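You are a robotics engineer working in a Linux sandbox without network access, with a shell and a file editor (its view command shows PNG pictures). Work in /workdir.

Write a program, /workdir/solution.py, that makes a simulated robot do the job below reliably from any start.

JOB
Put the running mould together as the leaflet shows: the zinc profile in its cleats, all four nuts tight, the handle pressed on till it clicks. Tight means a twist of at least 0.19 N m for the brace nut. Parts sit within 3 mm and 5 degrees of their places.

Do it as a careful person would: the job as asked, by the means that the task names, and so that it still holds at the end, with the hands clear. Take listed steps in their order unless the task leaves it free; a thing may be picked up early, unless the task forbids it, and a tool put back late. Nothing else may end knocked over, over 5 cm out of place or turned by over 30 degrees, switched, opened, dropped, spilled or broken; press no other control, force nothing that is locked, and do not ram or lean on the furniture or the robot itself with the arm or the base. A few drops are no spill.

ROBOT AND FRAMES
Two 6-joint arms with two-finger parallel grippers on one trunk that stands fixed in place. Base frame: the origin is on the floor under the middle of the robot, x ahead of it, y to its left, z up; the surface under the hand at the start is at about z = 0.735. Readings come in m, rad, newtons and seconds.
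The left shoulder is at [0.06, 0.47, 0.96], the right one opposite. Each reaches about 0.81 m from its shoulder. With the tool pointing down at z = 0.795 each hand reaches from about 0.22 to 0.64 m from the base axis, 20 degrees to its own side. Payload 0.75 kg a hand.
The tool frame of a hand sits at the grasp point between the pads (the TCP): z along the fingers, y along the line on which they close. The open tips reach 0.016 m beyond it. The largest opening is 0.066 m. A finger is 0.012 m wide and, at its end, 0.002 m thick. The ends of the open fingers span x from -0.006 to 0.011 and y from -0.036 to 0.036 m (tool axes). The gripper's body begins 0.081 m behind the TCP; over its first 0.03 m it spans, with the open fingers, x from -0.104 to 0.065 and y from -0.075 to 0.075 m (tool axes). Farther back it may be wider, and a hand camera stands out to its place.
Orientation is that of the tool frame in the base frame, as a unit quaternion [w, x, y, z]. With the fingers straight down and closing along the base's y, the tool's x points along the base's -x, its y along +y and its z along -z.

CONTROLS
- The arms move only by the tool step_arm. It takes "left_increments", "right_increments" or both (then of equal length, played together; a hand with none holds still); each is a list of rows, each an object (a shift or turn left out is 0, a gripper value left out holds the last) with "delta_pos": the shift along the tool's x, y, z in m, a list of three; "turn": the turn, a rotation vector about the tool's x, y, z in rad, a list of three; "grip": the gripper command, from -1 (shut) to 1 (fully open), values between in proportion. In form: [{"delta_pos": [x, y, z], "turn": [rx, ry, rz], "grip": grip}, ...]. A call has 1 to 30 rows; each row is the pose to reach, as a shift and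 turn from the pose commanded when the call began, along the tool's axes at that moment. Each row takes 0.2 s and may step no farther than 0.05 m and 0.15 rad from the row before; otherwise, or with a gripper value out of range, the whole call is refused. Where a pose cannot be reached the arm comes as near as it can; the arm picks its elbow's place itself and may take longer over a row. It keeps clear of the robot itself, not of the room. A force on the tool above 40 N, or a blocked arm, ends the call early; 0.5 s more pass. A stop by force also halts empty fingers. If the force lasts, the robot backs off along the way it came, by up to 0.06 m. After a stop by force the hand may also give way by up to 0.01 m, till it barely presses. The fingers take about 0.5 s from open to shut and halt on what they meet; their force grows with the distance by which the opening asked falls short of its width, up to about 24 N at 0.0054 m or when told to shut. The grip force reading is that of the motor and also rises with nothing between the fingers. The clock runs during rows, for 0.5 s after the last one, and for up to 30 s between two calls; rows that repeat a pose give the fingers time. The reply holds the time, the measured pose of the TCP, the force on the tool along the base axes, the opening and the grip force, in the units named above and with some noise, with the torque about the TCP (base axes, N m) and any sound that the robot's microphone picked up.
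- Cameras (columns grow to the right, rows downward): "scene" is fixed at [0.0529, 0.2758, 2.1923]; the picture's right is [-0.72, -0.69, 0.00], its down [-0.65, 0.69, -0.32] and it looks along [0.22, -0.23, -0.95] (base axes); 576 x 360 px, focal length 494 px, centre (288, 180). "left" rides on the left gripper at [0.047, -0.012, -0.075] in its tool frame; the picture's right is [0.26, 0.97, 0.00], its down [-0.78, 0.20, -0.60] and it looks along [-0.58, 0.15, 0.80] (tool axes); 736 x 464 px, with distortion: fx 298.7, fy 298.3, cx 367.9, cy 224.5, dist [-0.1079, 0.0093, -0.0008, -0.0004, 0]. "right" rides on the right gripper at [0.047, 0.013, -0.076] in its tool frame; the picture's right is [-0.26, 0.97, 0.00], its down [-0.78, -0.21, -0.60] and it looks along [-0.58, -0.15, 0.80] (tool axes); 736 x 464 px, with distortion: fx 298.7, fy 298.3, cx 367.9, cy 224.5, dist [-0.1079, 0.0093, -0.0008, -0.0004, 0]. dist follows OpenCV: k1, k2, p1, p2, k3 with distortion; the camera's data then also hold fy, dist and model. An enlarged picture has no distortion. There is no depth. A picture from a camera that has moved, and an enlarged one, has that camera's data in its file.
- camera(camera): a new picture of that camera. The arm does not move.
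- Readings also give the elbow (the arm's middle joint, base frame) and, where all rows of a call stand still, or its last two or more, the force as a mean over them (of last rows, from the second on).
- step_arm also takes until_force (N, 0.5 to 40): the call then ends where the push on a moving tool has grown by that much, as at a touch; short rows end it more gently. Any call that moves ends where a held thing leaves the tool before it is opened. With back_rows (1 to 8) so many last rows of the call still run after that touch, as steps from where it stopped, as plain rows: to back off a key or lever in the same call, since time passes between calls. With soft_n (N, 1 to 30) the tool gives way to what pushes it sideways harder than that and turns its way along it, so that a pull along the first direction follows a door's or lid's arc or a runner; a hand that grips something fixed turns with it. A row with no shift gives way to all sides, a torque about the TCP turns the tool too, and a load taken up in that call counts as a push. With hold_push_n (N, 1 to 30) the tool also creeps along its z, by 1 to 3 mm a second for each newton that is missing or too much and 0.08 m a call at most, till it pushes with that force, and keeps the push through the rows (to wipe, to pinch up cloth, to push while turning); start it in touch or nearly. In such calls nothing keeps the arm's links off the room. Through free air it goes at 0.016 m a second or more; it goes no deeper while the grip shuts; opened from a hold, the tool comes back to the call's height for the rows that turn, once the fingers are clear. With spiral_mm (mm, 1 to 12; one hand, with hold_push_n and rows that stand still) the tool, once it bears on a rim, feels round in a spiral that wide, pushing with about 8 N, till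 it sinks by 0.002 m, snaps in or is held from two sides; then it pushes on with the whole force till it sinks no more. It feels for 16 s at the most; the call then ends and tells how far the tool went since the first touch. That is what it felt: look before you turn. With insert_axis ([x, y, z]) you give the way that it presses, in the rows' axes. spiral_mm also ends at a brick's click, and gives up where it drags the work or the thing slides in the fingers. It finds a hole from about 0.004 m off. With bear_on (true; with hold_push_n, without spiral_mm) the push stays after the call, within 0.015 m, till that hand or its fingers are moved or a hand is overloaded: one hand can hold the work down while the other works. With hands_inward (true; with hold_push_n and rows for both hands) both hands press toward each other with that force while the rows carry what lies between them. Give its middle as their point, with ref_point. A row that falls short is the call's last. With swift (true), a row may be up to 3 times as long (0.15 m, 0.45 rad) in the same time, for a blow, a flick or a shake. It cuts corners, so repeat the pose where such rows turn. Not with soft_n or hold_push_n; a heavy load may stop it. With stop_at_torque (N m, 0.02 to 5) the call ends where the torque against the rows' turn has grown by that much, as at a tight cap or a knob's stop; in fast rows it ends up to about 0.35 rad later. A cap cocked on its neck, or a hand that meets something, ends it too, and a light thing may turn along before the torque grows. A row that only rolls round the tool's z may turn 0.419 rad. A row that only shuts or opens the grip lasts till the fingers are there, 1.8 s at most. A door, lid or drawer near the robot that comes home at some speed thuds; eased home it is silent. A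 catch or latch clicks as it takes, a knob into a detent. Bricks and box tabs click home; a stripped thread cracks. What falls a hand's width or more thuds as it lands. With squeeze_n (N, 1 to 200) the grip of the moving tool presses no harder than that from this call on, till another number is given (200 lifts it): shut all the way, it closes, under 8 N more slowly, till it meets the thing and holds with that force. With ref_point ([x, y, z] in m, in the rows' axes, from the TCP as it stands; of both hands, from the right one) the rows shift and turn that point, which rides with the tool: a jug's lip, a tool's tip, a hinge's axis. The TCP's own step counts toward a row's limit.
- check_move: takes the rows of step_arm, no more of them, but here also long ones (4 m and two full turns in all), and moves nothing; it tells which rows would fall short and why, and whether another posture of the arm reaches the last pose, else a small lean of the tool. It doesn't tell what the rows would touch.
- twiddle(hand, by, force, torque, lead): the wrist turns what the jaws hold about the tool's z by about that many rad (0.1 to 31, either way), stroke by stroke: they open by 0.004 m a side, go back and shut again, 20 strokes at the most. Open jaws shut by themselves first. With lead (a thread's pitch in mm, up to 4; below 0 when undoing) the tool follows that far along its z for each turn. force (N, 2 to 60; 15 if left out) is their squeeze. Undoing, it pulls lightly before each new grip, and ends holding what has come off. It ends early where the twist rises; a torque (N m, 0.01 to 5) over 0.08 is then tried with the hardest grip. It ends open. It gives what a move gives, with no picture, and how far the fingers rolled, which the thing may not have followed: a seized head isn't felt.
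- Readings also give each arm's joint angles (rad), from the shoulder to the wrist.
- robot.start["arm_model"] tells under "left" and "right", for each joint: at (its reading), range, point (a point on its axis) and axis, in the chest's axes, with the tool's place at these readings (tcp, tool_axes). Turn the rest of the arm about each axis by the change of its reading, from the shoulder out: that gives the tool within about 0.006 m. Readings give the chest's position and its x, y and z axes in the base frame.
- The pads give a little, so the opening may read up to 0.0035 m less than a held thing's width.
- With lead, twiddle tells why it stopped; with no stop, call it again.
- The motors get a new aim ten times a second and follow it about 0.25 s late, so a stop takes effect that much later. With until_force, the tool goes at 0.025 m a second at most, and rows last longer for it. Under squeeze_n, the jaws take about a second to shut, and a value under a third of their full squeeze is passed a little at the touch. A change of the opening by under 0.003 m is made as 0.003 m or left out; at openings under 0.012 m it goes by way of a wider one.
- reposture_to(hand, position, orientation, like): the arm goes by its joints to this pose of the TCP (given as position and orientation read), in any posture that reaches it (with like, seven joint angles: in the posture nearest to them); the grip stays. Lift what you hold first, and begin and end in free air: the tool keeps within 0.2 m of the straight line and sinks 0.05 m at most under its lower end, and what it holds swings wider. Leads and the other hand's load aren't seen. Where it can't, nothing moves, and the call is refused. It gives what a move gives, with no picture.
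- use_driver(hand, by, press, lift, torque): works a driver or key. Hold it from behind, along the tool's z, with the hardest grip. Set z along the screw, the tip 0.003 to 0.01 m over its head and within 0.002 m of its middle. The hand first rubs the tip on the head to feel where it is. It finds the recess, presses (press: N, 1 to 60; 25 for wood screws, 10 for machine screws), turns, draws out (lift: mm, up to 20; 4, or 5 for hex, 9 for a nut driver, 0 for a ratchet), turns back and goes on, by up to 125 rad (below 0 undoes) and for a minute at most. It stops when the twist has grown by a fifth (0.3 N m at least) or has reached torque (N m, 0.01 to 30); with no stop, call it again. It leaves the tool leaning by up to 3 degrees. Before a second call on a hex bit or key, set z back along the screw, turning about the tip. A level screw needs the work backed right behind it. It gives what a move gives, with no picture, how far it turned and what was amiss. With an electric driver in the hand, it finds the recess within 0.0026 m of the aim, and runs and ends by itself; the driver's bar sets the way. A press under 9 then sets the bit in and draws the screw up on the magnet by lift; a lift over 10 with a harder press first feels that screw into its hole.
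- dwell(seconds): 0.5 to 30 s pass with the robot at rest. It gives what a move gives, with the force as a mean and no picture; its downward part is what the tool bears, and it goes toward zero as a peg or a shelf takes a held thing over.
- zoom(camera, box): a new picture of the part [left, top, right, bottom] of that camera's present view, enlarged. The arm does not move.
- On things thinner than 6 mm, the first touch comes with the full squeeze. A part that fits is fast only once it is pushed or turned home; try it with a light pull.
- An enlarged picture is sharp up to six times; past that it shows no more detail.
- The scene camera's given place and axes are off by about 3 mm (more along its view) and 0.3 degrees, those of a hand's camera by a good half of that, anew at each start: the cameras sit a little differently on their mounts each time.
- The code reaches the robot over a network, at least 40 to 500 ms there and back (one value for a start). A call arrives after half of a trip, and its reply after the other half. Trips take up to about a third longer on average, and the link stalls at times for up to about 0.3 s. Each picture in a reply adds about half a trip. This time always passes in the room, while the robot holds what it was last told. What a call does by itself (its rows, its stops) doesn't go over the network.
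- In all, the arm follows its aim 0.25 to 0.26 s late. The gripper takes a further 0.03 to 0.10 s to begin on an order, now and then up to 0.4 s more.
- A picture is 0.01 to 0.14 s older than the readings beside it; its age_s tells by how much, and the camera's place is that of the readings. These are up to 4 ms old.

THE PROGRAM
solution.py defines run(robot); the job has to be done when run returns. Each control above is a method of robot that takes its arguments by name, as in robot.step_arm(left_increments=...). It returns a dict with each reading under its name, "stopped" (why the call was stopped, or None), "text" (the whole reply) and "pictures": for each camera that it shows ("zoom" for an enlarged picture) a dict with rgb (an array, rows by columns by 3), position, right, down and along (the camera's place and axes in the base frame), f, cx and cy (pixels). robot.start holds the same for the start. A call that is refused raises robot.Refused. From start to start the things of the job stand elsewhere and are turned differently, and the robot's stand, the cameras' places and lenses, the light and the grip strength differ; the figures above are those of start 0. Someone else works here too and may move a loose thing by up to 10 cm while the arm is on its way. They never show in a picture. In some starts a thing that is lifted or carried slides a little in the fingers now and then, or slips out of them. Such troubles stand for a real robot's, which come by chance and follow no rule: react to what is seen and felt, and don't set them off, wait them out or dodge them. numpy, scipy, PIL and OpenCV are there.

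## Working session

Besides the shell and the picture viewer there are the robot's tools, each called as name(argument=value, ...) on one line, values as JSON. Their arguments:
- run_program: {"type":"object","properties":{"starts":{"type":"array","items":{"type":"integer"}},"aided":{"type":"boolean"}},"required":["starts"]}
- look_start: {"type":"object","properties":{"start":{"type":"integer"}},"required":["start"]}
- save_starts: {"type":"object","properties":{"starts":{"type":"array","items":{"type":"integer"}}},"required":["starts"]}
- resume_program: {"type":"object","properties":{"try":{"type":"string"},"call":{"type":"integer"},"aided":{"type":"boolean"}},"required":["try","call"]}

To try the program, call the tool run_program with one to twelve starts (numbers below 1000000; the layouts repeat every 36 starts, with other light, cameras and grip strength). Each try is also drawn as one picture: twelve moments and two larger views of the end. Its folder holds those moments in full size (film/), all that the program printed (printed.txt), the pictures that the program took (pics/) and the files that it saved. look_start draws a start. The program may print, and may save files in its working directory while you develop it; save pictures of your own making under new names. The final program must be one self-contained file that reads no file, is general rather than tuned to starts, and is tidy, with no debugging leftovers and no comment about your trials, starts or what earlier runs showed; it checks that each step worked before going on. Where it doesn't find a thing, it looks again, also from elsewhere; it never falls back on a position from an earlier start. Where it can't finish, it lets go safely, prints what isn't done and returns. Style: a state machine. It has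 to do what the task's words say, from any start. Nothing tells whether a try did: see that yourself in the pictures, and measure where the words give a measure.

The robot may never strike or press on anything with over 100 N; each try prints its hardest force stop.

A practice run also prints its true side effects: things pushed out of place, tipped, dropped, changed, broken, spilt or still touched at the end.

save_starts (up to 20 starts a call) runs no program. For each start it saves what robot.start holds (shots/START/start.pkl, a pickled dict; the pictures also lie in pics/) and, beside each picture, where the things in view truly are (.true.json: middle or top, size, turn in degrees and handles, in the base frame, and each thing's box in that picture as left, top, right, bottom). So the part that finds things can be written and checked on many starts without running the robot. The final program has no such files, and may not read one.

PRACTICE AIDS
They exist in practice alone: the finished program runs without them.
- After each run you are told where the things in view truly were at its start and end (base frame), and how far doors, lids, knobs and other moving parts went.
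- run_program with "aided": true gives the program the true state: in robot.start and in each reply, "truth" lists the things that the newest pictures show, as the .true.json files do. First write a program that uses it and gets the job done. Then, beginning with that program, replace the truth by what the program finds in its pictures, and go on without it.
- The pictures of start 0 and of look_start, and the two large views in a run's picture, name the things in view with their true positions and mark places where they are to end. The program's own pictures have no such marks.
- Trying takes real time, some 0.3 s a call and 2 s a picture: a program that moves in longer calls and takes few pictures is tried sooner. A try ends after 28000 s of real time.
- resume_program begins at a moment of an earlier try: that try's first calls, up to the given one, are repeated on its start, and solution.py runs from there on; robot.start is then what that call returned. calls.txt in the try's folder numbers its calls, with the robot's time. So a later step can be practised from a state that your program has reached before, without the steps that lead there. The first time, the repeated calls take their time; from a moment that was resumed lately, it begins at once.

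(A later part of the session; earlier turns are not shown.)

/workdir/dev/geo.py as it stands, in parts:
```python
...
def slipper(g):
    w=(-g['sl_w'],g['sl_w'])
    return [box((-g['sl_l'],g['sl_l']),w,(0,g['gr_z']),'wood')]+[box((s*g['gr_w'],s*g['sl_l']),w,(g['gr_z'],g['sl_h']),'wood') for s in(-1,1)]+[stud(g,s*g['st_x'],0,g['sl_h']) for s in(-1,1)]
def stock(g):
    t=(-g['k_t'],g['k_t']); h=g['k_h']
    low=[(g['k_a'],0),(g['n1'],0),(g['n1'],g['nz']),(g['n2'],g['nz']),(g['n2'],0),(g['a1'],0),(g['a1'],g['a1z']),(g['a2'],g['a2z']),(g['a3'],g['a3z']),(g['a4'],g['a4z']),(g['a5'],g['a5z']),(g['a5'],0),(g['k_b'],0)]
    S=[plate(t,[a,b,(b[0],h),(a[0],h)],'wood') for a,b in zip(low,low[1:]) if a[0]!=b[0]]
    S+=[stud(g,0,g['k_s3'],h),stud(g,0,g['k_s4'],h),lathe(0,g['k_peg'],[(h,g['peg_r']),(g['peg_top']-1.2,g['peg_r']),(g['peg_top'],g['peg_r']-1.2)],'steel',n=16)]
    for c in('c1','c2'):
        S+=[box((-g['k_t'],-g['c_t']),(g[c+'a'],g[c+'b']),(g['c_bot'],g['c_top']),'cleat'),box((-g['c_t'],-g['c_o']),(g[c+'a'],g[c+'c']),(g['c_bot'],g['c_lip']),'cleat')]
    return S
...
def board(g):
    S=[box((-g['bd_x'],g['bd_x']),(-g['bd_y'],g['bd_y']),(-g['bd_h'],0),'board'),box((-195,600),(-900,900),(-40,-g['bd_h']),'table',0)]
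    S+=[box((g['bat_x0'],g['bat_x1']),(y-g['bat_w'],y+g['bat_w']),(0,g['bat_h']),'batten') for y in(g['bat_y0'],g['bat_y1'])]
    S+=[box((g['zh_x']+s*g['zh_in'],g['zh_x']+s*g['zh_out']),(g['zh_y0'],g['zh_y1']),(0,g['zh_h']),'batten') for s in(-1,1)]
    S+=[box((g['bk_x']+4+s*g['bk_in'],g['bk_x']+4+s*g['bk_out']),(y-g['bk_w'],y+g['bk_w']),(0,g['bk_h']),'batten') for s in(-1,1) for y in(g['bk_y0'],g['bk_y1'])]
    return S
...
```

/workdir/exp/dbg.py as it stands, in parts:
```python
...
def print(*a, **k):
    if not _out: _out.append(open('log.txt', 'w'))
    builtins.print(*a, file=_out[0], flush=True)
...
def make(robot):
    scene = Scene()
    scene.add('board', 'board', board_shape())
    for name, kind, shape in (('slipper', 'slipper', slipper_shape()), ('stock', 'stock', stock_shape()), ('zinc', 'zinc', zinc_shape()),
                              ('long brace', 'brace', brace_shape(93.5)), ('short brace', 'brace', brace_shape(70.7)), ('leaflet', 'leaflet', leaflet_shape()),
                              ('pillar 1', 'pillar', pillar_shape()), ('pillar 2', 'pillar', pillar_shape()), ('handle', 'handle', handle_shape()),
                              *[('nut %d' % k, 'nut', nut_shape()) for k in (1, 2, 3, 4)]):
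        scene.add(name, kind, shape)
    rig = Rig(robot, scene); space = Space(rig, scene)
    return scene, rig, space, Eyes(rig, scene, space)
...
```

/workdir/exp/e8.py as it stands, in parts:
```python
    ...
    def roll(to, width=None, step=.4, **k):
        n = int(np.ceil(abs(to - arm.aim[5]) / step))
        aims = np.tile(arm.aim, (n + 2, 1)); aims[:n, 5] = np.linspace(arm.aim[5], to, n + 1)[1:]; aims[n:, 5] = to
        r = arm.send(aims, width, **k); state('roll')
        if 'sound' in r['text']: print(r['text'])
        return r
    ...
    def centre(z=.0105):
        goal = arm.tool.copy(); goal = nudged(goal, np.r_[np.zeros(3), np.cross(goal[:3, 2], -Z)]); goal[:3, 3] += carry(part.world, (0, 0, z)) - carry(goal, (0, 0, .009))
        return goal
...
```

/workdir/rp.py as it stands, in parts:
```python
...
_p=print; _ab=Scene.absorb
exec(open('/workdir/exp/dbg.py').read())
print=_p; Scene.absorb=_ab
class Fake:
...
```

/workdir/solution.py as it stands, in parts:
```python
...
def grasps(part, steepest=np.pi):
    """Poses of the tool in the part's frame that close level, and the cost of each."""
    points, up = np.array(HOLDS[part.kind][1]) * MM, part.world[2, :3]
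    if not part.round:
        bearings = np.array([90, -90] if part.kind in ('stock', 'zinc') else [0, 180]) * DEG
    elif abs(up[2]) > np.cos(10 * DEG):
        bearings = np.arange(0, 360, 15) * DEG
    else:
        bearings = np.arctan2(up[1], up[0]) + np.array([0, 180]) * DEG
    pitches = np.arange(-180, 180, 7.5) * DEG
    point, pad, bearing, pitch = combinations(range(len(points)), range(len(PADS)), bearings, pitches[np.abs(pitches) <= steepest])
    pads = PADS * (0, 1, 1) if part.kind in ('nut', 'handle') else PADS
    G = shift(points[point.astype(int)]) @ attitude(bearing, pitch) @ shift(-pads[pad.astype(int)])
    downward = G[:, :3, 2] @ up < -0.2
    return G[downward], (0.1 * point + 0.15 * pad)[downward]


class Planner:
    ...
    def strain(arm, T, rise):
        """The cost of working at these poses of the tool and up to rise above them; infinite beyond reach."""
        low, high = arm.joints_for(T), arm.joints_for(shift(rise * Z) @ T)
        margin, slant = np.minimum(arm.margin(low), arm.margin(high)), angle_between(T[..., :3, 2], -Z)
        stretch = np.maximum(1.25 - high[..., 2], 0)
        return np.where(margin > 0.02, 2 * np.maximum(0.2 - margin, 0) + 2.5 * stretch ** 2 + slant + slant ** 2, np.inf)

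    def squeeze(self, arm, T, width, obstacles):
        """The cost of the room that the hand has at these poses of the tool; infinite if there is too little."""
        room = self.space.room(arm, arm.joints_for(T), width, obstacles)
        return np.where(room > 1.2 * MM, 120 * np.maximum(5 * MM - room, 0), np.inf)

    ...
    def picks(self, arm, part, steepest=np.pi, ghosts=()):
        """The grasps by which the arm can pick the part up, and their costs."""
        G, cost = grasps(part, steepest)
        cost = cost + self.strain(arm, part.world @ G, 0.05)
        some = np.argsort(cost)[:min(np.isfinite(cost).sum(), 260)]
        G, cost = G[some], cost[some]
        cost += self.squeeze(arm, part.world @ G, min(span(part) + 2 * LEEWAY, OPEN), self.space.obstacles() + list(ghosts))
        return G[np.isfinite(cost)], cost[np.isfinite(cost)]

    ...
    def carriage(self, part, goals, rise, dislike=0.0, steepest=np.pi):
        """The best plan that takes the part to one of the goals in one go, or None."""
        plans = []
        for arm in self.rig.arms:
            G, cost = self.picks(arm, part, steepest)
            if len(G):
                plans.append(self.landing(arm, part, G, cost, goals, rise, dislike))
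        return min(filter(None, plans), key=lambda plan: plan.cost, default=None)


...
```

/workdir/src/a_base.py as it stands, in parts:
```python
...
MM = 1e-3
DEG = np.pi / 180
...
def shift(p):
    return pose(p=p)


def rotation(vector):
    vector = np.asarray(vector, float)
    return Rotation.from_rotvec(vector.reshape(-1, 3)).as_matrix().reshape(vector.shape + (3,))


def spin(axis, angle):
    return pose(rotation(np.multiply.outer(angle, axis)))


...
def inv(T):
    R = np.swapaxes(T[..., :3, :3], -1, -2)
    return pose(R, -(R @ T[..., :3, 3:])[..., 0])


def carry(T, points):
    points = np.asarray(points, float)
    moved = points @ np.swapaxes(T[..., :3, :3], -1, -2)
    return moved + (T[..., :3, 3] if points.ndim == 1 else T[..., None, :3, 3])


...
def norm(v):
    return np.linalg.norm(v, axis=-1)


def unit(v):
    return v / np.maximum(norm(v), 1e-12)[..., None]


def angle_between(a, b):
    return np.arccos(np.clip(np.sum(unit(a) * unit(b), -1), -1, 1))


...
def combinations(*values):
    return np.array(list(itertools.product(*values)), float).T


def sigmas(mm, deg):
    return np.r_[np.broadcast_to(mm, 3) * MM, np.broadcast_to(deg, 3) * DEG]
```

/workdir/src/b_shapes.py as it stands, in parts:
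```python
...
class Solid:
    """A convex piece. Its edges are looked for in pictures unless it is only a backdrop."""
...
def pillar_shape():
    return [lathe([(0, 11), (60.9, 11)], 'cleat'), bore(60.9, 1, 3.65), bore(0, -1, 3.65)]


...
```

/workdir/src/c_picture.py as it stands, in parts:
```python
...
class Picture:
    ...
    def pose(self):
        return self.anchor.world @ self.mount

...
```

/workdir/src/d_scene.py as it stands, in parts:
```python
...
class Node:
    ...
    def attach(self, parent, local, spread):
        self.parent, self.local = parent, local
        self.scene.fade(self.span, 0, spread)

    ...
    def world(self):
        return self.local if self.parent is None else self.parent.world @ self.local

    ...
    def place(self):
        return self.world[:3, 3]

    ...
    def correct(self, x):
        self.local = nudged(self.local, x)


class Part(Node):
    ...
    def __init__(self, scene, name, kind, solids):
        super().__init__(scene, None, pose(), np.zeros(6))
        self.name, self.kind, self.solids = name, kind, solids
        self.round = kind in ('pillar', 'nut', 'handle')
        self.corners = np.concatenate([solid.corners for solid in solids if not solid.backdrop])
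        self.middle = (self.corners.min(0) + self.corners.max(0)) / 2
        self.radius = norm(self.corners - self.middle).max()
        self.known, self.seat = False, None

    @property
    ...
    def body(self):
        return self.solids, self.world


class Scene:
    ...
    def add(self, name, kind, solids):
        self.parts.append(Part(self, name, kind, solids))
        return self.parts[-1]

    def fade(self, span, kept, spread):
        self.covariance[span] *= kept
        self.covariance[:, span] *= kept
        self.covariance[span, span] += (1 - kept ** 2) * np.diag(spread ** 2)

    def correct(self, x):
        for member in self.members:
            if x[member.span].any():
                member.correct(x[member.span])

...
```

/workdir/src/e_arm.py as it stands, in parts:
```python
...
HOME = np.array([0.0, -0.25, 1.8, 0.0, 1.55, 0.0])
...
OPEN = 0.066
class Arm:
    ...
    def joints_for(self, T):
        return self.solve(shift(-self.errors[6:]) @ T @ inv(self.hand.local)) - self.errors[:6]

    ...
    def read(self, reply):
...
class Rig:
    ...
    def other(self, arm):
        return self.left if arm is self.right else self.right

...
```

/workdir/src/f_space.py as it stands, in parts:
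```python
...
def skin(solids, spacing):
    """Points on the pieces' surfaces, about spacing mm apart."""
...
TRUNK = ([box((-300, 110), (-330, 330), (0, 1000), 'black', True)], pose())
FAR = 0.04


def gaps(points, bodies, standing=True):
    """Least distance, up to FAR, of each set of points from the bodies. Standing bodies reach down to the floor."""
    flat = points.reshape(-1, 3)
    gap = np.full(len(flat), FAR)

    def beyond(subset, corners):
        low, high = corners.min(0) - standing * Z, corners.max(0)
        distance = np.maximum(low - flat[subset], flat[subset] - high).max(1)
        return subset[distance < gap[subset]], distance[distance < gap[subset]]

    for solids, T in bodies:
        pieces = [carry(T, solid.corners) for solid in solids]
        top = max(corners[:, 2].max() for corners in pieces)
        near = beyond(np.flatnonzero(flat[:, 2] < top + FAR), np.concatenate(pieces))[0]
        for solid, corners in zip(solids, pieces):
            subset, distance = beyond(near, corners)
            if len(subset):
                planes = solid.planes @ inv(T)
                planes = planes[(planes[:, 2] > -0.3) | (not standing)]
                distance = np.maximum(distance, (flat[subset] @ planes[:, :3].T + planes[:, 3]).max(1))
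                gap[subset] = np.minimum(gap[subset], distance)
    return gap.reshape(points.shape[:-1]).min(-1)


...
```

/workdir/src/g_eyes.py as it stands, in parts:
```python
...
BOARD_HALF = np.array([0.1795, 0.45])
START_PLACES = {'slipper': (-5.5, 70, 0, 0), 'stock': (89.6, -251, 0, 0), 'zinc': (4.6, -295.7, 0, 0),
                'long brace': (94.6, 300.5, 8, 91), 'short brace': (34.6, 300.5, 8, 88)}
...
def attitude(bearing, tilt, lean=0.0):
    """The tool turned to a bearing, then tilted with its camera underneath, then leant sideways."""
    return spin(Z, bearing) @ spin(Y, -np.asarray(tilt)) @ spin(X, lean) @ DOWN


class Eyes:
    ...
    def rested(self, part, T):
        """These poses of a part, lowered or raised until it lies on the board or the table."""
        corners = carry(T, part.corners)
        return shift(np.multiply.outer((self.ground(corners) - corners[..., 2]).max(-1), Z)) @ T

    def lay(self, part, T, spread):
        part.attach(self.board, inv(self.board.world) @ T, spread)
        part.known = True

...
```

```bash
cd /workdir && grep -v '   pic ' runs/024_start0/log.txt | grep -v '^right_\|^chest\|elbow\|joint angles' | sed 's/np.float64//g' | cut -c1-200
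```

```text
  nut [[-0.16 -0.49 -0.42]] slipper [357.87 112.26 744.34] -3.11 585 [('brace nut', -70.0), ('slipper', -92.0)]
    roll q6 1.202 lag [ 0.11  7.63  9.22 -2.24 -0.74 13.24] m [-0.01  0.07  0.1 ] f [-1.6  3.5  0. ] w 24.3 tool [0.37 0.93 8.41] tilt [-0.2   0.53]
  nut [[ 0.1  -0.88 -0.4 ]] slipper [357.63 112.41 744.23] -2.92 597 [('brace nut', -150.0), ('slipper', -92.0)]
CHECKPOINT close 597
    roll q6 1.134 lag [ 0.13  8.06  8.89 -1.72 -1.25  4.92] m [ 0.25 -0.06  0.01] f [-0.9  2.2  0.2] w 24.3 tool [-0.03  0.85  8.33] tilt [-0.2  0.5]
  mz [(0.01), (0.04), (0.02), (-0.01)] [('brace nut', -154.0), ('slipper', -92.0)]
    roll q6 1.074 lag [ 0.53  9.75  6.98 -2.06  0.52  5.43] m [-0.09 -0.22  0.03] f [-1.3  4.9  0.1] w 24.3 tool [-0.11  1.    8.18] tilt [-0.23  0.58]
  mz [(0.03), (0.03), (-0.01), (0.04)] [('brace nut', -157.0), ('slipper', -92.0)]
    roll q6 1.018 lag [ 0.37  9.95  6.63 -1.38  0.59  8.86] m [0.3  0.06 0.1 ] f [-0.5  1.2  3.3] w 24.3 tool [-0.17  1.06  8.23] tilt [-0.26  0.56]
  mz [(0.1), (0.08), (0.06), (0.07)] [('brace nut', -160.0), ('slipper', -92.0)]
    roll q6 0.955 lag [-0.68 10.31  5.61  1.13  2.18  6.26] m [-0.13 -0.24  0.02] f [-3.1  5.8  0.4] w 24.3 tool [-0.16  1.05  8.38] tilt [-0.39  0.55]
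  mz [(0.02), (0.02), (0.01), (0.01)] [('brace nut', -164.0), ('slipper', -92.0)]
    roll q6 0.899 lag [ 0.14 11.18  4.99 -0.23  0.92  9.66] m [0.33 0.02 0.06] f [ 1.  -2.1  6.2] w 24.3 tool [-0.45  1.27  8.19] tilt [-0.31  0.53]
  mz [(0.06), (0.04), (0.02), (0.02)] [('brace nut', -167.0), ('slipper', -92.0)]
    roll q6 0.838 lag [-0.07 11.19  4.96  0.28  0.95  8.87] m [0.32 0.06 0.05] f [ 0.8 -1.7  5.3] w 24.3 tool [-0.45  1.25  8.22] tilt [-0.33  0.52]
  mz [(0.05), (0.08), (0.06), (0.01)] [('brace nut', -171.0), ('slipper', -92.0)]
    roll q6 0.786 lag [ 0.11 10.37  5.9  -0.98 -0.11 17.11] m [-0.36 -0.01  0.14] f [-2.4  4.5 -0.2] w 24.3 tool [-0.48  1.08  8.34] tilt [-0.25  0.51]
  mz [(0.14), (0.11), (0.1), (0.1)] [('brace nut', -174.0), ('slipper', -92.0)]
    roll q6 0.719 lag [-0.12 10.9   5.42 -0.66 -0.2   9.96] m [-0.07 -0.2   0.11] f [-2.   1.9  0.7] w 24.3 tool [-0.62  1.09  8.26] tilt [-0.26  0.5 ]
  mz [(0.11), (0.05), (0.02), (0.04)] [('brace nut', -177.0), ('slipper', -92.0)]
    roll q6 0.665 lag [-0.43 11.45  4.51 -0.13  0.46 15.98] m [0.   0.17 0.23] f [ 0.5 -0.1  4.7] w 24.3 tool [-0.76  1.1   8.29] tilt [-0.29  0.5 ]
  mz [(0.23), (0.17), (0.15), (0.14)] [('brace nut', 179.0), ('slipper', -92.0)]
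    roll q6 0.599 lag [-2.13 12.2   3.29  3.6   3.73 10.57] m [-0.19 -0.2   0.2 ] f [-2.4  3.7 -0.1] w 24.3 tool [-0.5   0.92  8.32] tilt [-0.53  0.55]
  mz [(0.2), (0.1), (0.04), (0.04)] [('brace nut', 176.0), ('slipper', -92.0)]
    roll q6 0.544 lag [-1.99 12.12  3.82  2.22  2.34 15.65] m [0.24 0.04 0.21] f [ 3.3 -4.8  6.6] w 24.3 tool [-0.67  0.79  8.23] tilt [-0.44  0.54]
  mz [(0.21), (0.15), (0.14), (0.14)] [('brace nut', 173.0), ('slipper', -92.0)]
    roll q6 0.494 lag [-1.5  10.21  7.26  0.93 -2.91 24.99] m [0.26 0.08 0.26] f [ 2.  -3.3  7.8] w 24.3 tool [-0.7   0.78  8.16] tilt [-0.29  0.39]
  mz [(0.26), (0.21), (0.19), (0.19)] [('brace nut', 171.0), ('slipper', -92.0)]
    roll q6 0.442 lag [-1.36  9.41  8.19 -0.23 -3.95 33.26] m [-0.29 -0.03  0.34] f [0.  2.5 2.7] w 24.3 tool [-0.73  0.63  8.27] tilt [-0.21  0.37]
  mz [(0.34), (0.25), (0.25), (0.21)] [('brace nut', 168.0), ('slipper', -93.0)]
    roll q6 0.378 lag [-1.21  9.46  8.11 -0.05 -3.59 29.36] m [-0.09 -0.14  0.34] f [0.5 1.7 3.3] w 24.3 tool [-0.65  0.7   8.28] tilt [-0.23  0.38]
  mz [(0.34), (0.24), (0.16), (0.14)] [('brace nut', 165.0), ('slipper', -93.0)]
    roll q6 0.315 lag [-1.89 11.43  5.39  1.34  1.86 25.76] m [-0.03  0.14  0.39] f [-0.1  0.6  1.8] w 24.6 tool [-0.36  0.52  8.18] tilt [-0.42  0.59]
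  mz [(0.39), (0.27), (0.25), (0.23)] [('brace nut', 164.0), ('slipper', -93.0)]
    roll q6 0.258 lag [-1.31 10.84  6.35 -0.06  0.45 28.78] m [0.11 0.01 0.35] f [ 0.6 -0.6  4.1] w 24.9 tool [-0.36  0.51  8.18] tilt [-0.33  0.57]
  mz [(0.35), (0.24), (0.2), (0.19)] [('brace nut', 163.0), ('slipper', -93.0)]
    roll q6 0.190 lag [-2.14 10.16  7.4   1.58 -0.74 20.88] m [ 0.07 -0.02  0.38] f [-2.3  1.4  2.9] w 25.2 tool [-0.32  0.44  8.21] tilt [-0.38  0.49]
  mz [(0.38), (0.26), (0.19), (0.2)] [('brace nut', 162.0), ('slipper', -93.0)]
    roll q6 0.132 lag [-2.01  9.85  7.9   0.21 -1.95 23.6 ] m [-0.16  0.03  0.3 ] f [-1.6  3.5  0.7] w 25.2 tool [-0.49  0.32  8.22] tilt [-0.29  0.47]
  mz [(0.3), (0.23), (0.19), (0.22)] [('brace nut', 161.0), ('slipper', -93.0)]
    roll q6 0.064 lag [-2.22 11.73  4.98  0.54  3.96 15.06] m [-0.14 -0.17  0.23] f [-2.2  4.2 -1.1] w 25.5 tool [-0.19  0.13  8.19] tilt [-0.44  0.71]
  mz [(0.23), (0.18), (0.13), (0.15)] [('brace nut', 161.0), ('slipper', -93.0)]
    roll q6 0.011 lag [-1.86 11.34  5.63 -0.86  2.77 22.32] m [ 0.05 -0.05  0.26] f [0.  3.1 2.9] w 25.5 tool [-0.28  0.06  8.18] tilt [-0.36  0.7 ]
  mz [(0.26), (0.2), (0.2), (0.2)] [('brace nut', 160.0), ('slipper', -93.0)]
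    roll q6 -0.064 lag [-2.45 12.75  3.37 -0.41  5.65  6.97] m [ 0.09 -0.03  0.07] f [-1.8  2.9  2.5] w 25.2 tool [-0.43 -0.05  8.16] tilt [-0.43  0.79]
  mz [(0.07), (0.1), (0.11), (0.09)] [('brace nut', 160.0), ('slipper', -93.0)]
    roll q6 -0.121 lag [-3.04 11.74  5.35  0.1   2.72 10.13] m [ 0.05 -0.02  0.13] f [0.  1.5 4. ] w 24.9 tool [-0.49 -0.19  8.07] tilt [-0.4   0.68]
  mz [(0.13), (0.1), (0.08), (0.13)] [('brace nut', 160.0), ('slipper', -93.0)]
```

```bash
cd /workdir
python - <<'E'
import json,glob
for n in (3,8,18):
    T={}
    for c in ['scene','left','right']:
        for t in json.load(open(f'/workdir/shots/{n}/pics/000_{c}.true.json'))['things']: T[(t['name'],tuple(t['centre']))]=t
    print(n,[t for t in T.values() if t['tilt']])
import collections
for n in range(36):
    T={}
    for c in ['scene','left','right']:
        for t in json.load(open(f'/workdir/shots/{n}/pics/000_{c}.true.json'))['things']: T[(t['name'],tuple(t['centre']))]=t
    C=collections.Counter(k[0] for k in T)
    print(n,C['brace nut'],C['pillar'],C['red handle'],C['slipper'],C['leaflet'],end=' | ')
E
```

```text
3 [{'name': 'zinc profile', 'centre': [0.456, -0.185, 0.795], 'size': [0.132, 0.002, 0.102], 'yaw': -90.0, 'tilt': 2, 'foot_top_z': [0.744, 0.846], 'box': [280, 202, 335, 253]}, {'name': 'brace nut', 'centre': [0.26, 0.406, 0.746], 'size': [0.027, 0.027, 0.016], 'yaw': -86.0, 'tilt': 42, 'foot_top_z': [0.73, 0.762]}, {'name': 'red handle', 'centre': [0.364, -0.204, 0.758], 'size': [0.031, 0.03, 0.041], 'yaw': 170.0, 'tilt': 81, 'foot_top_z': [0.74, 0.776], 'box': [212, 129, 258, 161]}]
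8 [{'name': 'zinc profile', 'centre': [0.406, -0.335, 0.795], 'size': [0.132, 0.002, 0.102], 'yaw': -90.0, 'tilt': 2, 'foot_top_z': [0.744, 0.846], 'box': [208, 170, 308, 215]}, {'name': 'pillar', 'centre': [0.623, 0.205, 0.745], 'size': [0.022, 0.022, 0.061], 'yaw': 87.0, 'tilt': 90, 'foot_top_z': [0.731, 0.76]}, {'name': 'red handle', 'centre': [0.449, -0.172, 0.758], 'size': [0.031, 0.03, 0.041], 'yaw': 20.0, 'tilt': 81, 'foot_top_z': [0.74, 0.776], 'box': [364, 167, 396, 196]}]
18 [{'name': 'zinc profile', 'centre': [0.456, -0.385, 0.795], 'size': [0.132, 0.002, 0.102], 'yaw': -90.0, 'tilt': 2, 'foot_top_z': [0.744, 0.846], 'box': [302, 111, 428, 161]}, {'name': 'brace nut', 'centre': [0.645, -0.353, 0.747], 'size': [0.027, 0.027, 0.016], 'yaw': 98.0, 'tilt': 90, 'foot_top_z': [0.73, 0.765], 'box': [409, 224, 427, 241]}, {'name': 'red handle', 'centre': [0.398, -0.27, 0.758], 'size': [0.031, 0.03, 0.041], 'yaw': 58.0, 'tilt': 81, 'foot_top_z': [0.74, 0.776], 'box': [441, 22, 484, 73]}]
0 4 2 1 1 1 | 1 4 2 1 1 1 | 2 4 2 1 1 1 | 3 4 2 1 1 1 | 4 4 2 1 1 0 | 5 3 2 1 1 0 | 6 4 2 1 1 1 | 7 4 2 1 1 0 | 8 4 2 1 1 0 | 9 4 2 1 1 0 | 10 4 2 1 1 0 | 11 4 2 1 1 0 | 12 4 2 1 1 0 | 13 4 2 1 1 1 | 14 4 2 1 1 1 | 15 4 2 1 1 0 | 16 4 2 1 1 0 | 17 4 2 1 1 0 | 18 4 2 1 1 0 | 19 4 1 1 1 1 | 20 4 2 1 1 0 | 21 4 2 1 1 0 | 22 4 2 1 1 0 | 23 4 2 1 1 0 | 24 4 2 1 1 1 | 25 4 2 1 1 0 | 26 4 2 1 1 0 | 27 4 2 1 1 0 | 28 4 2 1 1 1 | 29 4 2 1 1 0 | 30 3 2 1 1 1 | 31 4 2 1 1 0 | 32 4 2 1 1 0 | 33 4 2 1 1 0 | 34 3 2 1 1 1 | 35 4 2 1 1 0 | 
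```

```bash
cd /workdir && cat > src/h_plans.py <<'E'


# ---------------------------------------------------------------- the leaflet

class Step:
    """A step of the leaflet, in mm: the part's keys go down onto anchors, which lie on the slipper or the stock.

    The part first meets its seat 'lead' above it, is safely in 'bite' lower, and is let go 'stop' above it.
    It comes down 'bias' to the side, along the seat's x, where a wall is to guide it in.
    """

    def __init__(self, name, part, keys, anchors, lead, bite=4, stop=0, bias=0):
        self.name, self.part, self.keys = name, part, np.array(keys) * MM
        self.bases, self.anchors = [base for base, *_ in anchors], np.array([point for _, *point in anchors]) * MM
        self.lead, self.bite, self.stop, self.bias = np.array([lead, bite, stop, bias]) * MM
        self.turns = np.arange(0, 360, 15 if len(keys) == 1 else 180 if 'brace' in part else 360) * DEG

    def seats(self, slipper, stock=None):
        """The poses that the part may end in, for one or many poses of the mould."""
        frames = {'slipper': slipper, 'stock': slipper if stock is None else stock}
        anchors = np.array([carry(frames[base], point) for base, point in zip(self.bases, self.anchors)])
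        way, own = anchors[-1] - anchors[0], self.keys[-1] - self.keys[0]
        turn = np.arctan2(way[..., 1], way[..., 0]) - np.arctan2(own[1], own[0])
        return shift(anchors.mean(0))[..., None, :, :] @ spin(Z, np.add.outer(turn, self.turns)) @ shift(-self.keys.mean(0))


def leaflet_steps():
    near, far, middle, end = ('slipper', -100, 0), ('slipper', 100, 0), ('stock', 0, -100), ('stock', 0, -158)
    bore_ = [(0, 0, 0)]
    steps = [Step('the stock in the slipper\'s groove', 'stock', [(0, 26, 13), (0, -26, 13)],
                  [('slipper', 0, 26, 13), ('slipper', 0, -26, 13)], 10),
             Step('the zinc profile in its cleats', 'zinc', [(0, 60, 0), (0, -60, 0)],
                  [('stock', -10.6, -40, 4), ('stock', -10.6, -160, 4)], 80, bite=7, stop=18, bias=-1.2)]
    steps += [Step('a pillar on the slipper\'s %s stud' % name, 'pillar', bore_, [stud_ + (23.6,)], 82)
              for name, stud_ in (('far', far), ('near', near))]
    steps += [Step('the %s on its studs' % name, name, [(half, 0, 0), (-half, 0, 0)], [a + (84.3,), b + (84.3,)], 21.3)
              for name, half, a, b in (('long brace', 93.5, near, end), ('short brace', 70.7, far, middle))]
    steps += [Step('a tight nut on the %s stud' % name, 'nut', bore_, [stud_ + (94.3,)], 11.3, bite=3, stop=6.3)
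              for name, stud_ in (('far', far), ('near', near), ('middle', middle), ('end', end))]
    return steps + [Step('the handle pressed on its peg', 'handle', bore_, [('stock', 0, 5.5, 84)], 12, bite=3, stop=5)]


# ---------------------------------------------------------------- grasps and plans

# For each kind of part: its width between the pads, and the points that they may close on, the best first.
HOLDS = {'slipper': (50, [(55, 0, 12), (-55, 0, 12), (70, 0, 12), (-70, 0, 12)]),
         'stock': (18, [(0, -64, 68), (0, -76, 68)]),
         'zinc': (2, [(0, -17, 73), (0, 17, 73), (0, -25, 73), (0, 25, 73)]),
         'brace': (22.4, [(0, 0, 5), (15, 0, 5), (-15, 0, 5)]),
         'pillar': (22, [(0, 0, 46), (0, 0, 15), (0, 0, 30.5)]),
         'nut': (25.5, [(0, 0, 10.5)]),
         'handle': (30.7, [(0, 0, 30)])}
DRAG_HOLD = [(0, 26, 72)]
RIGHTS_ITSELF = {'nut': 20 * DEG, 'pillar': 6 * DEG, 'handle': 9 * DEG}
PADS = np.array([(2.5, 0, 9), (2.5, 0, 12.5)]) * MM
LEEWAY = 8 * MM
MOULD = np.array([(x, y, z) for z in (0, 111) for x, y in
                  ((-125, -25), (-125, 25), (-17, 42), (17, 42), (125, 25), (125, -25), (17, -182), (-17, -182))]) * MM
Plan = namedtuple('Plan', 'cost arm grasp goal index part purpose')


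def span(part):
    return HOLDS[part.kind][0] * MM


def grasps(part, steepest=np.pi, holds=None):
    """Poses of the tool in the part's frame that close level, and the cost of each."""
    points, up = np.array(holds or HOLDS[part.kind][1]) * MM, part.world[2, :3]
    if not part.round:
        bearings = np.array([90, -90] if part.kind in ('stock', 'zinc') else [0, 180]) * DEG
    elif abs(up[2]) > np.cos(10 * DEG):
        bearings = np.arange(0, 360, 15) * DEG
    else:
        bearings = np.arctan2(up[1], up[0]) + np.array([0, 180]) * DEG
    pitches = np.arange(-180, 180, 7.5) * DEG
    point, pad, bearing, pitch = combinations(range(len(points)), range(len(PADS)), bearings, pitches[np.abs(pitches) <= steepest])
    G = shift(points[point.astype(int)]) @ attitude(bearing, pitch) @ shift(-PADS[pad.astype(int)])
    downward = G[:, :3, 2] @ up < -0.2
    return G[downward], (0.1 * point + 0.15 * pad)[downward]


def envelope(places):
    """A body that holds the finished mould at all these places."""
    return [Solid(carry(np.array(places), MOULD).reshape(-1, 3) / MM, 'wood', True)], pose()


class Planner:
    """Chooses where the mould stands, what is moved next, by which arm and in which grasp."""

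    def __init__(self, rig, scene, space, eyes):
        self.rig, self.scene, self.space, self.eyes = rig, scene, space, eyes
        self.board, self.slipper, self.stock = (scene.named(name) for name in ('board', 'slipper', 'stock'))

    @staticmethod
    def strain(arm, T, rise):
        """The cost of working at these poses of the tool and up to rise above them; infinite beyond reach."""
        low, high = arm.joints_for(T), arm.joints_for(shift(rise * Z) @ T)
        margin, slant = np.minimum(arm.margin(low), arm.margin(high)), angle_between(T[..., :3, 2], -Z)
        stretch = np.maximum(1.25 - high[..., 2], 0)
        return np.where(margin > 0.02, 2 * np.maximum(0.2 - margin, 0) + 2.5 * stretch ** 2 + slant + slant ** 2, np.inf)

    def ease(self, arm, points, tilts=(0, 15, 30, 42)):
        """The strain of reaching out to these points with each of the tilts."""
        radial = np.arctan2(*(points - arm.shoulder).T[1::-1])
        return self.strain(arm, shift(points) @ attitude(radial, np.array(tilts)[:, None] * DEG), 0.025)

    def squeeze(self, arm, T, width, obstacles):
        """The cost of the room that the hand has at these poses of the tool; infinite if there is too little."""
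        room = self.space.room(arm, arm.joints_for(T), width, obstacles)
        return np.where(room > 1.2 * MM, 120 * np.maximum(5 * MM - room, 0), np.inf)

    def picks(self, arm, part, ghosts=(), holds=None):
        """The grasps by which the arm can pick the part up, and their costs."""
        G, cost = grasps(part, holds=holds)
        cost = cost + self.strain(arm, part.world @ G, 0.035)
        some = np.argsort(cost)[:min(np.isfinite(cost).sum(), 400)]
        G, cost = G[some], cost[some]
        cost += self.squeeze(arm, part.world @ G, min(span(part) + 2 * LEEWAY, OPEN), self.space.obstacles() + list(ghosts))
        return G[np.isfinite(cost)], cost[np.isfinite(cost)]

    def landing(self, arm, part, G, cost, goals, rise, purpose, obstacles):
        """The best of the goals for the part, together with the best of the grasps, or None."""
        T = goals @ G[:, None]
        cost = cost + self.strain(arm, T, rise)
        order = np.argsort(cost, axis=None)[:min(np.isfinite(cost).sum(), 1500)]
        best = None
        for first in range(0, len(order), 30):
            rows, columns = np.unravel_index(order[first:first + 30], cost.shape)
            if best and cost[rows[0], columns[0]] > best.cost - 0.05:
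                break
            total = cost[rows, columns] + self.squeeze(arm, T[rows, columns], span(part) + 10 * MM, obstacles)
            k = total.argmin()
            if total[k] < (best.cost if best else np.inf):
                best = Plan(total[k], arm, G[rows[k]], goals[columns[k]], columns[k], part, purpose)
        return best

    def carriage(self, part, goals, rise, purpose, ghosts=(), holds=None):
        """The best plan that takes the part to one of the goals in one go, or None."""
        plans, obstacles = [], self.space.obstacles([part] + [other for other in self.scene.parts if holds and other.step])
        for arm in self.rig.arms:
            G, cost = self.picks(arm, part, ghosts, holds)
            if len(G):
                plans.append(self.landing(arm, part, G, cost[:, None], goals, rise, purpose, obstacles))
        return min(filter(None, plans), key=lambda plan: plan.cost, default=None)

    def fitting(self, part, step, mould=None, ghosts=()):
        """The best plan that takes the part straight to its seat."""
        seats = step.seats(self.slipper.world, self.stock.world) if mould is None else step.seats(mould)
        return self.carriage(part, shift(step.stop * Z) @ seats, step.lead - step.stop + 0.01, 'fit', ghosts)

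    def effort(self, step, places):
        """The least strain of doing the step with the mould at each of these places."""
        part, seats = self.scene.named(step.part), step.seats(places)
        if part.round:
            tops = seats[:, 0, :3, 3] + (part.corners[:, 2].max() + step.stop) * Z
            return np.min([self.ease(arm, tops, [0])[0] for arm in self.rig.arms], 0)
        G, cost = grasps(part, 46 * DEG)
        G, efforts = G[cost == 0], [np.full(len(places), np.inf if part.known else 0)]
        for arm in self.rig.arms:
            first = self.strain(arm, part.world @ G, 0.035)
            some = np.isfinite(first)
            if some.any():
                efforts.append((first[some] + self.strain(arm, seats[:, :, None] @ G[some], step.lead + 0.01)).min((1, 2)))
        return np.min(efforts, 0)

    def stations(self, steps):
        """Where the mould is to stand for each of the steps, so that all are in easy reach with few moves.

        The bare slipper can be lifted to any place; once the stock is in, the mould is only slid along the board.
        """
        bare, here = self.stock.step is None, carry(inv(self.board.world), self.slipper.place)
        x, y = combinations(np.r_[here[0], np.arange(-0.07, 0.06, 0.02)[:7 * bare]], np.r_[here[1], np.arange(-0.2, 0.225, 0.015)])
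        places = pose((self.board if bare else self.slipper).world[:3, :3], carry(self.board.world, np.c_[x, y, 0 * x]))
        places[0] = self.slipper.world
        outlines = carry(places, np.concatenate([np.linspace(a, b, 12) for a, b in zip(MOULD[:8], np.roll(MOULD[:8], 1, 0))]))
        loose = [part for part in self.scene.parts if part.known and part.step is None and part not in (self.board, self.slipper)]
        fixed = [(self.board.solids[2:], self.board.world)] + [part.body for part in loose if not part.round]
        beyond = (np.abs(carry(inv(self.board.world), outlines)[..., :2]) - BOARD_HALF).max((1, 2))
        crowding = np.where((gaps(outlines, fixed) > 6 * MM) & (beyond < 0.03), 0, np.inf)
        crowding += sum(0.5 * (gaps(carry(inv(places), part.centre)[:, None], [envelope([pose()])]) < 0.025) for part in loose if part.round)

        def moves(part, holds, usable):
            G, cost = grasps(part, 46 * DEG, holds)
            G = G[(cost == 0) & usable(G)]
            strains = np.concatenate([self.strain(arm, places @ G[:, None], 0.03) for arm in self.rig.arms])
            return crowding + 0.5 * np.min(strains[:, :, None] + strains[:, None], 0)

        slides = np.where(x[:, None] == x, 2 + moves(self.stock, DRAG_HOLD, lambda G: G[:, 1, 2] < 0.2), np.inf)
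        np.fill_diagonal(slides, 0)
        value, choices = np.zeros(len(places)), []
        for step in reversed(steps):
            transit = slides
            if step.part == 'stock':
                transit = 0.5 + moves(self.slipper, None, lambda G: G[:, 2, 2] < 0)
                np.fill_diagonal(transit, crowding)
            total = transit + value + np.minimum(self.effort(step, places), 50)
            value, choices = total.min(1), [total.argmin(1)] + choices
        return [places[k] for k in itertools.accumulate(choices, lambda k, choice: choice[k], initial=0)][1:]

    def ferry(self, part, uses, ghosts, keep_off):
        """A plan that stands the part on a free spot from which it can be fitted, or at least picked up again."""
        spots = carry(self.board.world, combinations(np.arange(-0.16, 0.17, 0.02), np.arange(-0.43, 0.44, 0.02), [0]).T)
        obstacles = self.space.obstacles([part])
        spots = spots[gaps(spots[:, None] + 5 * MM * Z, [(self.board.solids[2:], self.board.world), keep_off]
                           + [body for body in obstacles if body[0] is not self.board.solids]) > 0.035]
        reach = {arm: self.ease(arm, spots + 0.02 * Z) for arm in self.rig.arms}
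        seats = np.array([step.seats(mould)[0, :3, 3] + (step.lead + 0.02) * Z for step, mould in uses])
        onward = np.min([(reach[arm][:, :, None] + self.ease(arm, seats)[:, None]).min(0) for arm in self.rig.arms], 0)
        onward = np.minimum(onward, 6).mean(1) + 2 * np.maximum(0.12 - gaps(spots[:, None], ghosts, far=0.12), 0) / 0.12
        picks = {arm: self.picks(arm, part) for arm in self.rig.arms}
        start, fallback = (part.parent, part.local), None
        for _ in range(6):
            plans = [self.staging(arm, part, *picks[arm], spots, onward, reach[arm].min(0), obstacles) for arm in self.rig.arms]
            plan = min(filter(None, plans), key=lambda plan: plan.cost, default=None)
            if plan is None:
                break
            part.parent, part.local = None, self.eyes.settled(part, plan.goal)
            direct = any(self.fitting(part, step, mould, ghosts) for step, mould in uses)
            if not fallback and any(len(self.picks(arm, part, ghosts)[0]) for arm in self.rig.arms):
                fallback = plan
            part.parent, part.local = start
            if direct:
                return plan
            onward[norm(spots - plan.goal[:3, 3]) < 0.05] = np.inf
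        return fallback

    def staging(self, arm, part, G, cost, spots, onward, reach, obstacles):
        """The arm's best plan for setting the part down on one of the spots, as nearly upright as it can."""
        some = np.argsort(onward + reach)[:min(np.isfinite(onward + reach).sum(), 14)]
        if not len(G) or not len(some):
            return None
        order = np.argsort(cost)
        kinds = np.unique(np.c_[G[order, 2, :], np.abs(G[order, 2, 0])].round(3), axis=0, return_index=True)[1]
        G, cost = G[order[np.sort(kinds)[:40]]], cost[order[np.sort(kinds)[:40]]]
        up, tilts = part.world[2, :3], [0]
        if part.round and up[2] < np.cos(10 * DEG):
            tilts = [0, RIGHTS_ITSELF[part.kind] / 2, RIGHTS_ITSELF[part.kind]] + [np.pi / 2, 1.8] * int(up[2] < -0.4)
        spot, turn, tilt = combinations(some, np.arange(0, 360, 20) * DEG, tilts)
        spot = spot.astype(int)
        goals = shift(spots[spot]) @ spin(Z, turn) @ spin(-unit(np.cross(up, Z) + 1e-9 * X), tilt) @ shift(-part.middle)
        cost = cost[:, None] + onward[spot] + 1.5 * tilt
        return self.landing(arm, part, G, cost, self.eyes.rested(part, goals), 0.025, 'ferry', obstacles)

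    def next_move(self, steps):
        """The plan for what has to be moved next to get on with the first of these steps, or None."""
        stations, bare = self.stations(steps), self.stock.step is None
        sweep = envelope(stations + [self.slipper.world] * (not bare))
        loose = [part for part in self.scene.parts if part.known and part.step is None and part.round]

        def ferry(part, urgent=False):
            uses = [(step, mould) for step, mould in zip(steps, stations) if step.part == part.name]
            ghosts = [envelope([mould for _, mould in uses])]
            in_the_way = gaps(carry(part.world, part.corners)[None], [sweep])[0] < 8 * MM
            if part.ferried < 4 and (urgent or in_the_way or not any(len(self.picks(arm, part, ghosts)[0]) for arm in self.rig.arms)):
                return self.ferry(part, uses[:1] if urgent else uses, ghosts, sweep)
            return None

        moved = np.any(stations[0] != self.slipper.world)
        plan = next(filter(None, map(ferry, loose)), None) if bare or moved else None
        if plan is None and moved:
            goal = stations[0] if bare else shift(stations[0][:3, 3] - self.slipper.place) @ self.stock.world
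            plan = (self.carriage(self.slipper, goal[None], 0.025, 'ferry') if bare else
                    self.carriage(self.stock, goal[None], 0.025, 'slide', holds=DRAG_HOLD))
        if plan:
            return plan
        parts = [part for part in self.scene.parts if part.name == steps[0].part and part.known and part.step is None]
        plan = min(filter(None, (self.fitting(part, steps[0]) for part in parts)), key=lambda plan: plan.cost, default=None)
        if plan:
            return plan
        plan = min(filter(None, (ferry(part, True) for part in parts if part in loose)), key=lambda plan: plan.cost, default=None)
        blockers = sorted((other for other in loose if other not in parts),
                          key=lambda other: min([norm(other.centre - part.centre) for part in parts] or [0]))
        return plan or next(filter(None, (ferry(other, True) for other in blockers[:2] if parts)), None)
E
python - <<'E'
s=open('/workdir/src/d_scene.py').read()
s=s.replace("        self.known, self.seat = False, None\n","        self.known, self.step, self.ferried = False, None, 0\n")
s=s.replace("""    def fade(self, span""","""    def named(self, name):
        return next(part for part in self.parts if part.name == name)

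    def fade(self, span""")
open('/workdir/src/d_scene.py','w').write(s)
s=open('/workdir/src/f_space.py').read()
s=s.replace('''def gaps(points, bodies, standing=True):
    """Least distance, up to FAR, of''','''def gaps(points, bodies, standing=True, far=0.04):
    """Least distance, up to 'far', of''').replace("FAR = 0.04\n","").replace("FAR","far")
open('/workdir/src/f_space.py','w').write(s)
s=open('/workdir/src/g_eyes.py').read()
s=s.replace('''    def lay(self, part''','''    def settled(self, part, T):
        """The pose that a part comes to rest in when it is let go in pose T."""
        if angle_between(T[:3, 2], Z) < 45 * DEG:
            T = pose(rotation(np.cross(T[:3, 2], Z)) @ T[:3, :3], T[:3, 3])
        return self.rested(part, T)

    def lay(self, part''')
open('/workdir/src/g_eyes.py','w').write(s)
s=open('/workdir/exp/dbg.py').read()
s=s.replace("""('pillar 1', 'pillar', pillar_shape()), ('pillar 2', 'pillar', pillar_shape())""","""('pillar', 'pillar', pillar_shape()), ('pillar', 'pillar', pillar_shape())""").replace("('nut %d' % k, 'nut'","('nut', 'nut'")
open('/workdir/exp/dbg.py','w').write(s)
E
cat > dry.py <<'E'
# dry run of the planner on the true layouts: dry.py [starts]
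exec(open('/workdir/rp.py').read())
def layout(n, seed=0):
    rng=np.random.default_rng(n+100*seed); T={}
    for c in ['scene','left','right']:
        for t in json.load(open(f'/workdir/shots/{n}/pics/000_{c}.true.json'))['things']: T[(t['name'],tuple(t['centre']))]=t
    T=list(T.values())
    scene,rig,space,eyes=make(Fake(pickle.load(open(f'/workdir/shots/{n}/start.pkl','rb'))))
    b=next(t for t in T if 'board' in t['name'])['centre']
    eyes.board.attach(None,shift((b[0],b[1],.744)),sigmas(.1,.01)); eyes.board.known=True
    for name,(x,y,z,yaw) in START_PLACES.items():
        eyes.lay(scene.named(name),eyes.board.world@shift(np.array([x,y,z])*MM)@spin(Z,yaw*DEG),sigmas(.1,.1))
    eyes.lay(scene.named('leaflet'),shift(eyes.board.place+(.27,0,-.009)),sigmas(.1,.1))
    for t in T:
        kind={'brace nut':'nut','pillar':'pillar','red handle':'handle'}.get(t['name'])
        if kind:
            p=next(p for p in scene.parts if p.kind==kind and not p.known)
            a=rng.uniform(0,6.28)
            if 15<t['tilt']<60:
                rel=np.array(t['centre'][:2])-b[:2]; k=np.argmax(np.abs(rel)-BOARD_HALF); a=np.arctan2(*(np.eye(2)[k]*np.sign(rel[k]))[::-1])
            W=shift(t['centre'])@spin(Z,a)@spin(Y,t['tilt']*DEG)@shift(-p.middle)
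            eyes.lay(p,W if 15<t['tilt']<60 else eyes.rested(p,W),sigmas(.1,.1))
    for p in scene.parts:
        if not p.known: eyes.lay(p,eyes.board.world@shift((.05,-.36 if p.kind=='nut' else -.15,0)),sigmas(.1,.1))
    for arm in rig.arms: arm.q=HOME.copy(); arm.remainder=pose(); arm.correct(np.zeros(9))
    return scene,rig,space,eyes,b
def dry(n):
    scene,rig,space,eyes,b=layout(n); pl=Planner(rig,scene,space,eyes); steps=leaflet_steps(); out=[]; t0=time.time()
    for _ in range(40):
        if not steps: break
        plan=pl.next_move(steps)
        if plan is None: out.append('STUCK at '+steps[0].name+str([(p.name,(p.centre/MM).round(),round(p.world[2,2],1)) for p in scene.parts if p.name==steps[0].part and p.step is None])); break
        p=plan.part; tag='%s:%s%.1f'%(p.name.replace(' brace','')[:3],plan.arm.side[0],plan.cost)
        if plan.purpose=='fit':
            s=steps.pop(0); base=scene.named(s.bases[0]); p.attach(base,inv(base.world)@shift(-s.stop*Z)@plan.goal,sigmas(.1,.1)); p.step=s
            if p.kind in('nut','handle'): tag+='/%.1f'%pl.effort(s,pl.slipper.world[None])[0]
        elif plan.purpose=='slide':
            eyes.lay(pl.slipper,shift(plan.goal[:3,3]-p.place)@pl.slipper.world,sigmas(.1,.1)); tag='[SLIDE %s>%.0f]'%(tag,pl.slipper.place[1]/MM)
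        else:
            eyes.lay(p,eyes.settled(p,plan.goal),sigmas(.1,.1)); p.ferried+=1; tag='[%s>%.0f,%.0f]'%(tag,*p.place[:2]/MM)
        out.append(tag)
    print(n,b[:2],'%.0fs'%(time.time()-t0),' '.join(out),flush=True)
if __name__=='__main__':
    for n in sys.argv[1:]: dry(int(n))
E
python dry.py 0 5 33
```

```text
0 [0.4, -0.04] 22s [sli:l0.9>330,90] sto:r0.3 zin:r0.2 pil:l0.1 pil:l0.7 lon:l0.0 sho:l0.1 nut:l0.2/0.1 nut:l0.2/0.0 nut:r0.2/0.1 nut:r0.6/0.0 STUCK at the handle pressed on its peg[('handle', array([ 358., -350.,  758.]), np.float64(0.2))]
5 [0.55, 0.11] 81s [pil:l0.1>390,460] [pil:l0.1>450,460] [nut:l1.9>430,540] [sli:l0.9>480,105] [nut:r2.2>390,-40] [nut:r3.0>390,-100] [han:r8.4>390,-160] [han:l3.4>570,540] [nut:r2.2>390,-100] [nut:r2.2>390,-100] [nut:r2.2>390,-100] [nut:r1.2>390,-40] [nut:r1.2>390,-40] [nut:r1.2>390,-40] STUCK at the stock in the slipper's groove[('stock', array([ 636., -211.,  797.]), np.float64(1.0))]
33 [0.5, -0.09] 58s [han:r5.5>362,-401] [nut:r1.7>340,-320] sto:r0.6 [pil:r1.5>360,-520] [nut:r0.9>340,-460] [SLIDE sto:r2.3>-80] [SLIDE sto:r1.0>-290] [han:r0.8>420,-520] [han:r0.8>420,-520] [han:r0.8>420,-520] [nut:r1.8>640,-460] [nut:r1.9>640,-460] [nut:r1.9>640,-460] STUCK at the zinc profile in its cleats[('zinc', array([ 505., -386.,  795.]), np.float64(1.0))]
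```

```bash
cd /workdir && python - <<'E'
s=open('src/h_plans.py').read()
a=s.index("        outlines = carry(places, np.conc"); b=s.index("        def moves(")
s=s[:a]+'''        loose = [part for part in self.scene.parts if part.known and part.step is None and part not in (self.board, self.slipper)]
        fixed = [(self.board.solids[2:], self.board.world)] + [part.body for part in loose if not part.round]

        def room(points):
            return gaps(carry(inv(places), points), [envelope([pose()])])

        overhang = (np.abs(carry(inv(self.board.world) @ places, MOULD)[..., :2]) - BOARD_HALF).max((1, 2))
        crowding = np.where((room(np.concatenate([carry(T, skin(solids, 25)) for solids, T in fixed])) > 6 * MM) & (overhang < 0.03), 0, np.inf)
        crowding += sum(0.5 * (room(part.centre[None]) < 0.025) for part in loose if part.round)

'''+s[b:]
s=s.replace("spin(-unit(np.cross(up, Z) + 1e-9 * X), tilt)","spin(unit(np.cross(up, Z) + 1e-9 * X), tilt)")
open('src/h_plans.py','w').write(s)
E
cat > t2.py <<'E'
from dry import *
import dry as D
s=pickle.load(open('/workdir/shots/0/start.pkl','rb'))
print([ (j['range']) for j in s['arm_model']['right']['joints']] if 'joints' in s['arm_model']['right'] else s['arm_model']['right'])
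scene,rig,space,eyes,b=layout(0); pl=Planner(rig,scene,space,eyes)
h=scene.named('handle'); print(h.world)
G,c=pl.picks(rig.right,h); print(len(G)); print(np.c_[angle_between(G[:,:3,2],-Z)/DEG,angle_between((h.world@G)[:,:3,2],-Z)/DEG,c][np.argsort(angle_between(G[:,:3,2],-Z))])
E
python t2.py
```

```text
{'at': [0.7114, 0.14382, 0.0, 1.50692, -0.00052, 1.50343, 0.70948], 'range': [[-3.05433, 3.05433], [-1.81514, 1.22173], [0.0, 0.0], [0.03491, 3.10669], [-3.05433, 3.05433], [-1.8326, 2.19911], [-3.05433, 3.05433]], 'point': [[0.06, -0.47, -0.0481], [0.06, -0.47, 0.0], [0.06, -0.47, 0.0], [0.1372, -0.4034, 0.2884], [0.2882, -0.2733, 0.2724], [0.3637, -0.2082, 0.2644], [0.3628, -0.2091, 0.1596]], 'axis': [[0.0, 0.0, 1.0], [-0.6529, 0.7574, 0.0], [0.0, 0.0, 0.0], [-0.6529, 0.7574, 0.0], [0.755, 0.6508, -0.08], [-0.6529, 0.7574, -0.0006], [-0.0092, -0.0087, -0.9999]], 'slides': [False, False, False, False, False, False, False], 'tcp': [0.362, -0.2099, 0.0646], 'tool_axes': [[-1.0, -0.0012, 0.0084], [-0.0013, 1.0, -0.0087], [-0.0084, -0.0087, -0.9999]]}
[[-0.12  0.62 -0.78  0.37]
 [-0.1  -0.79 -0.61 -0.34]
 [-0.99  0.    0.16  0.76]
 [ 0.    0.    0.    1.  ]]
4
[[75.    6.    0.28]
 [75.    6.    0.41]
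 [75.    6.    0.58]
 [75.    6.    0.68]]
```

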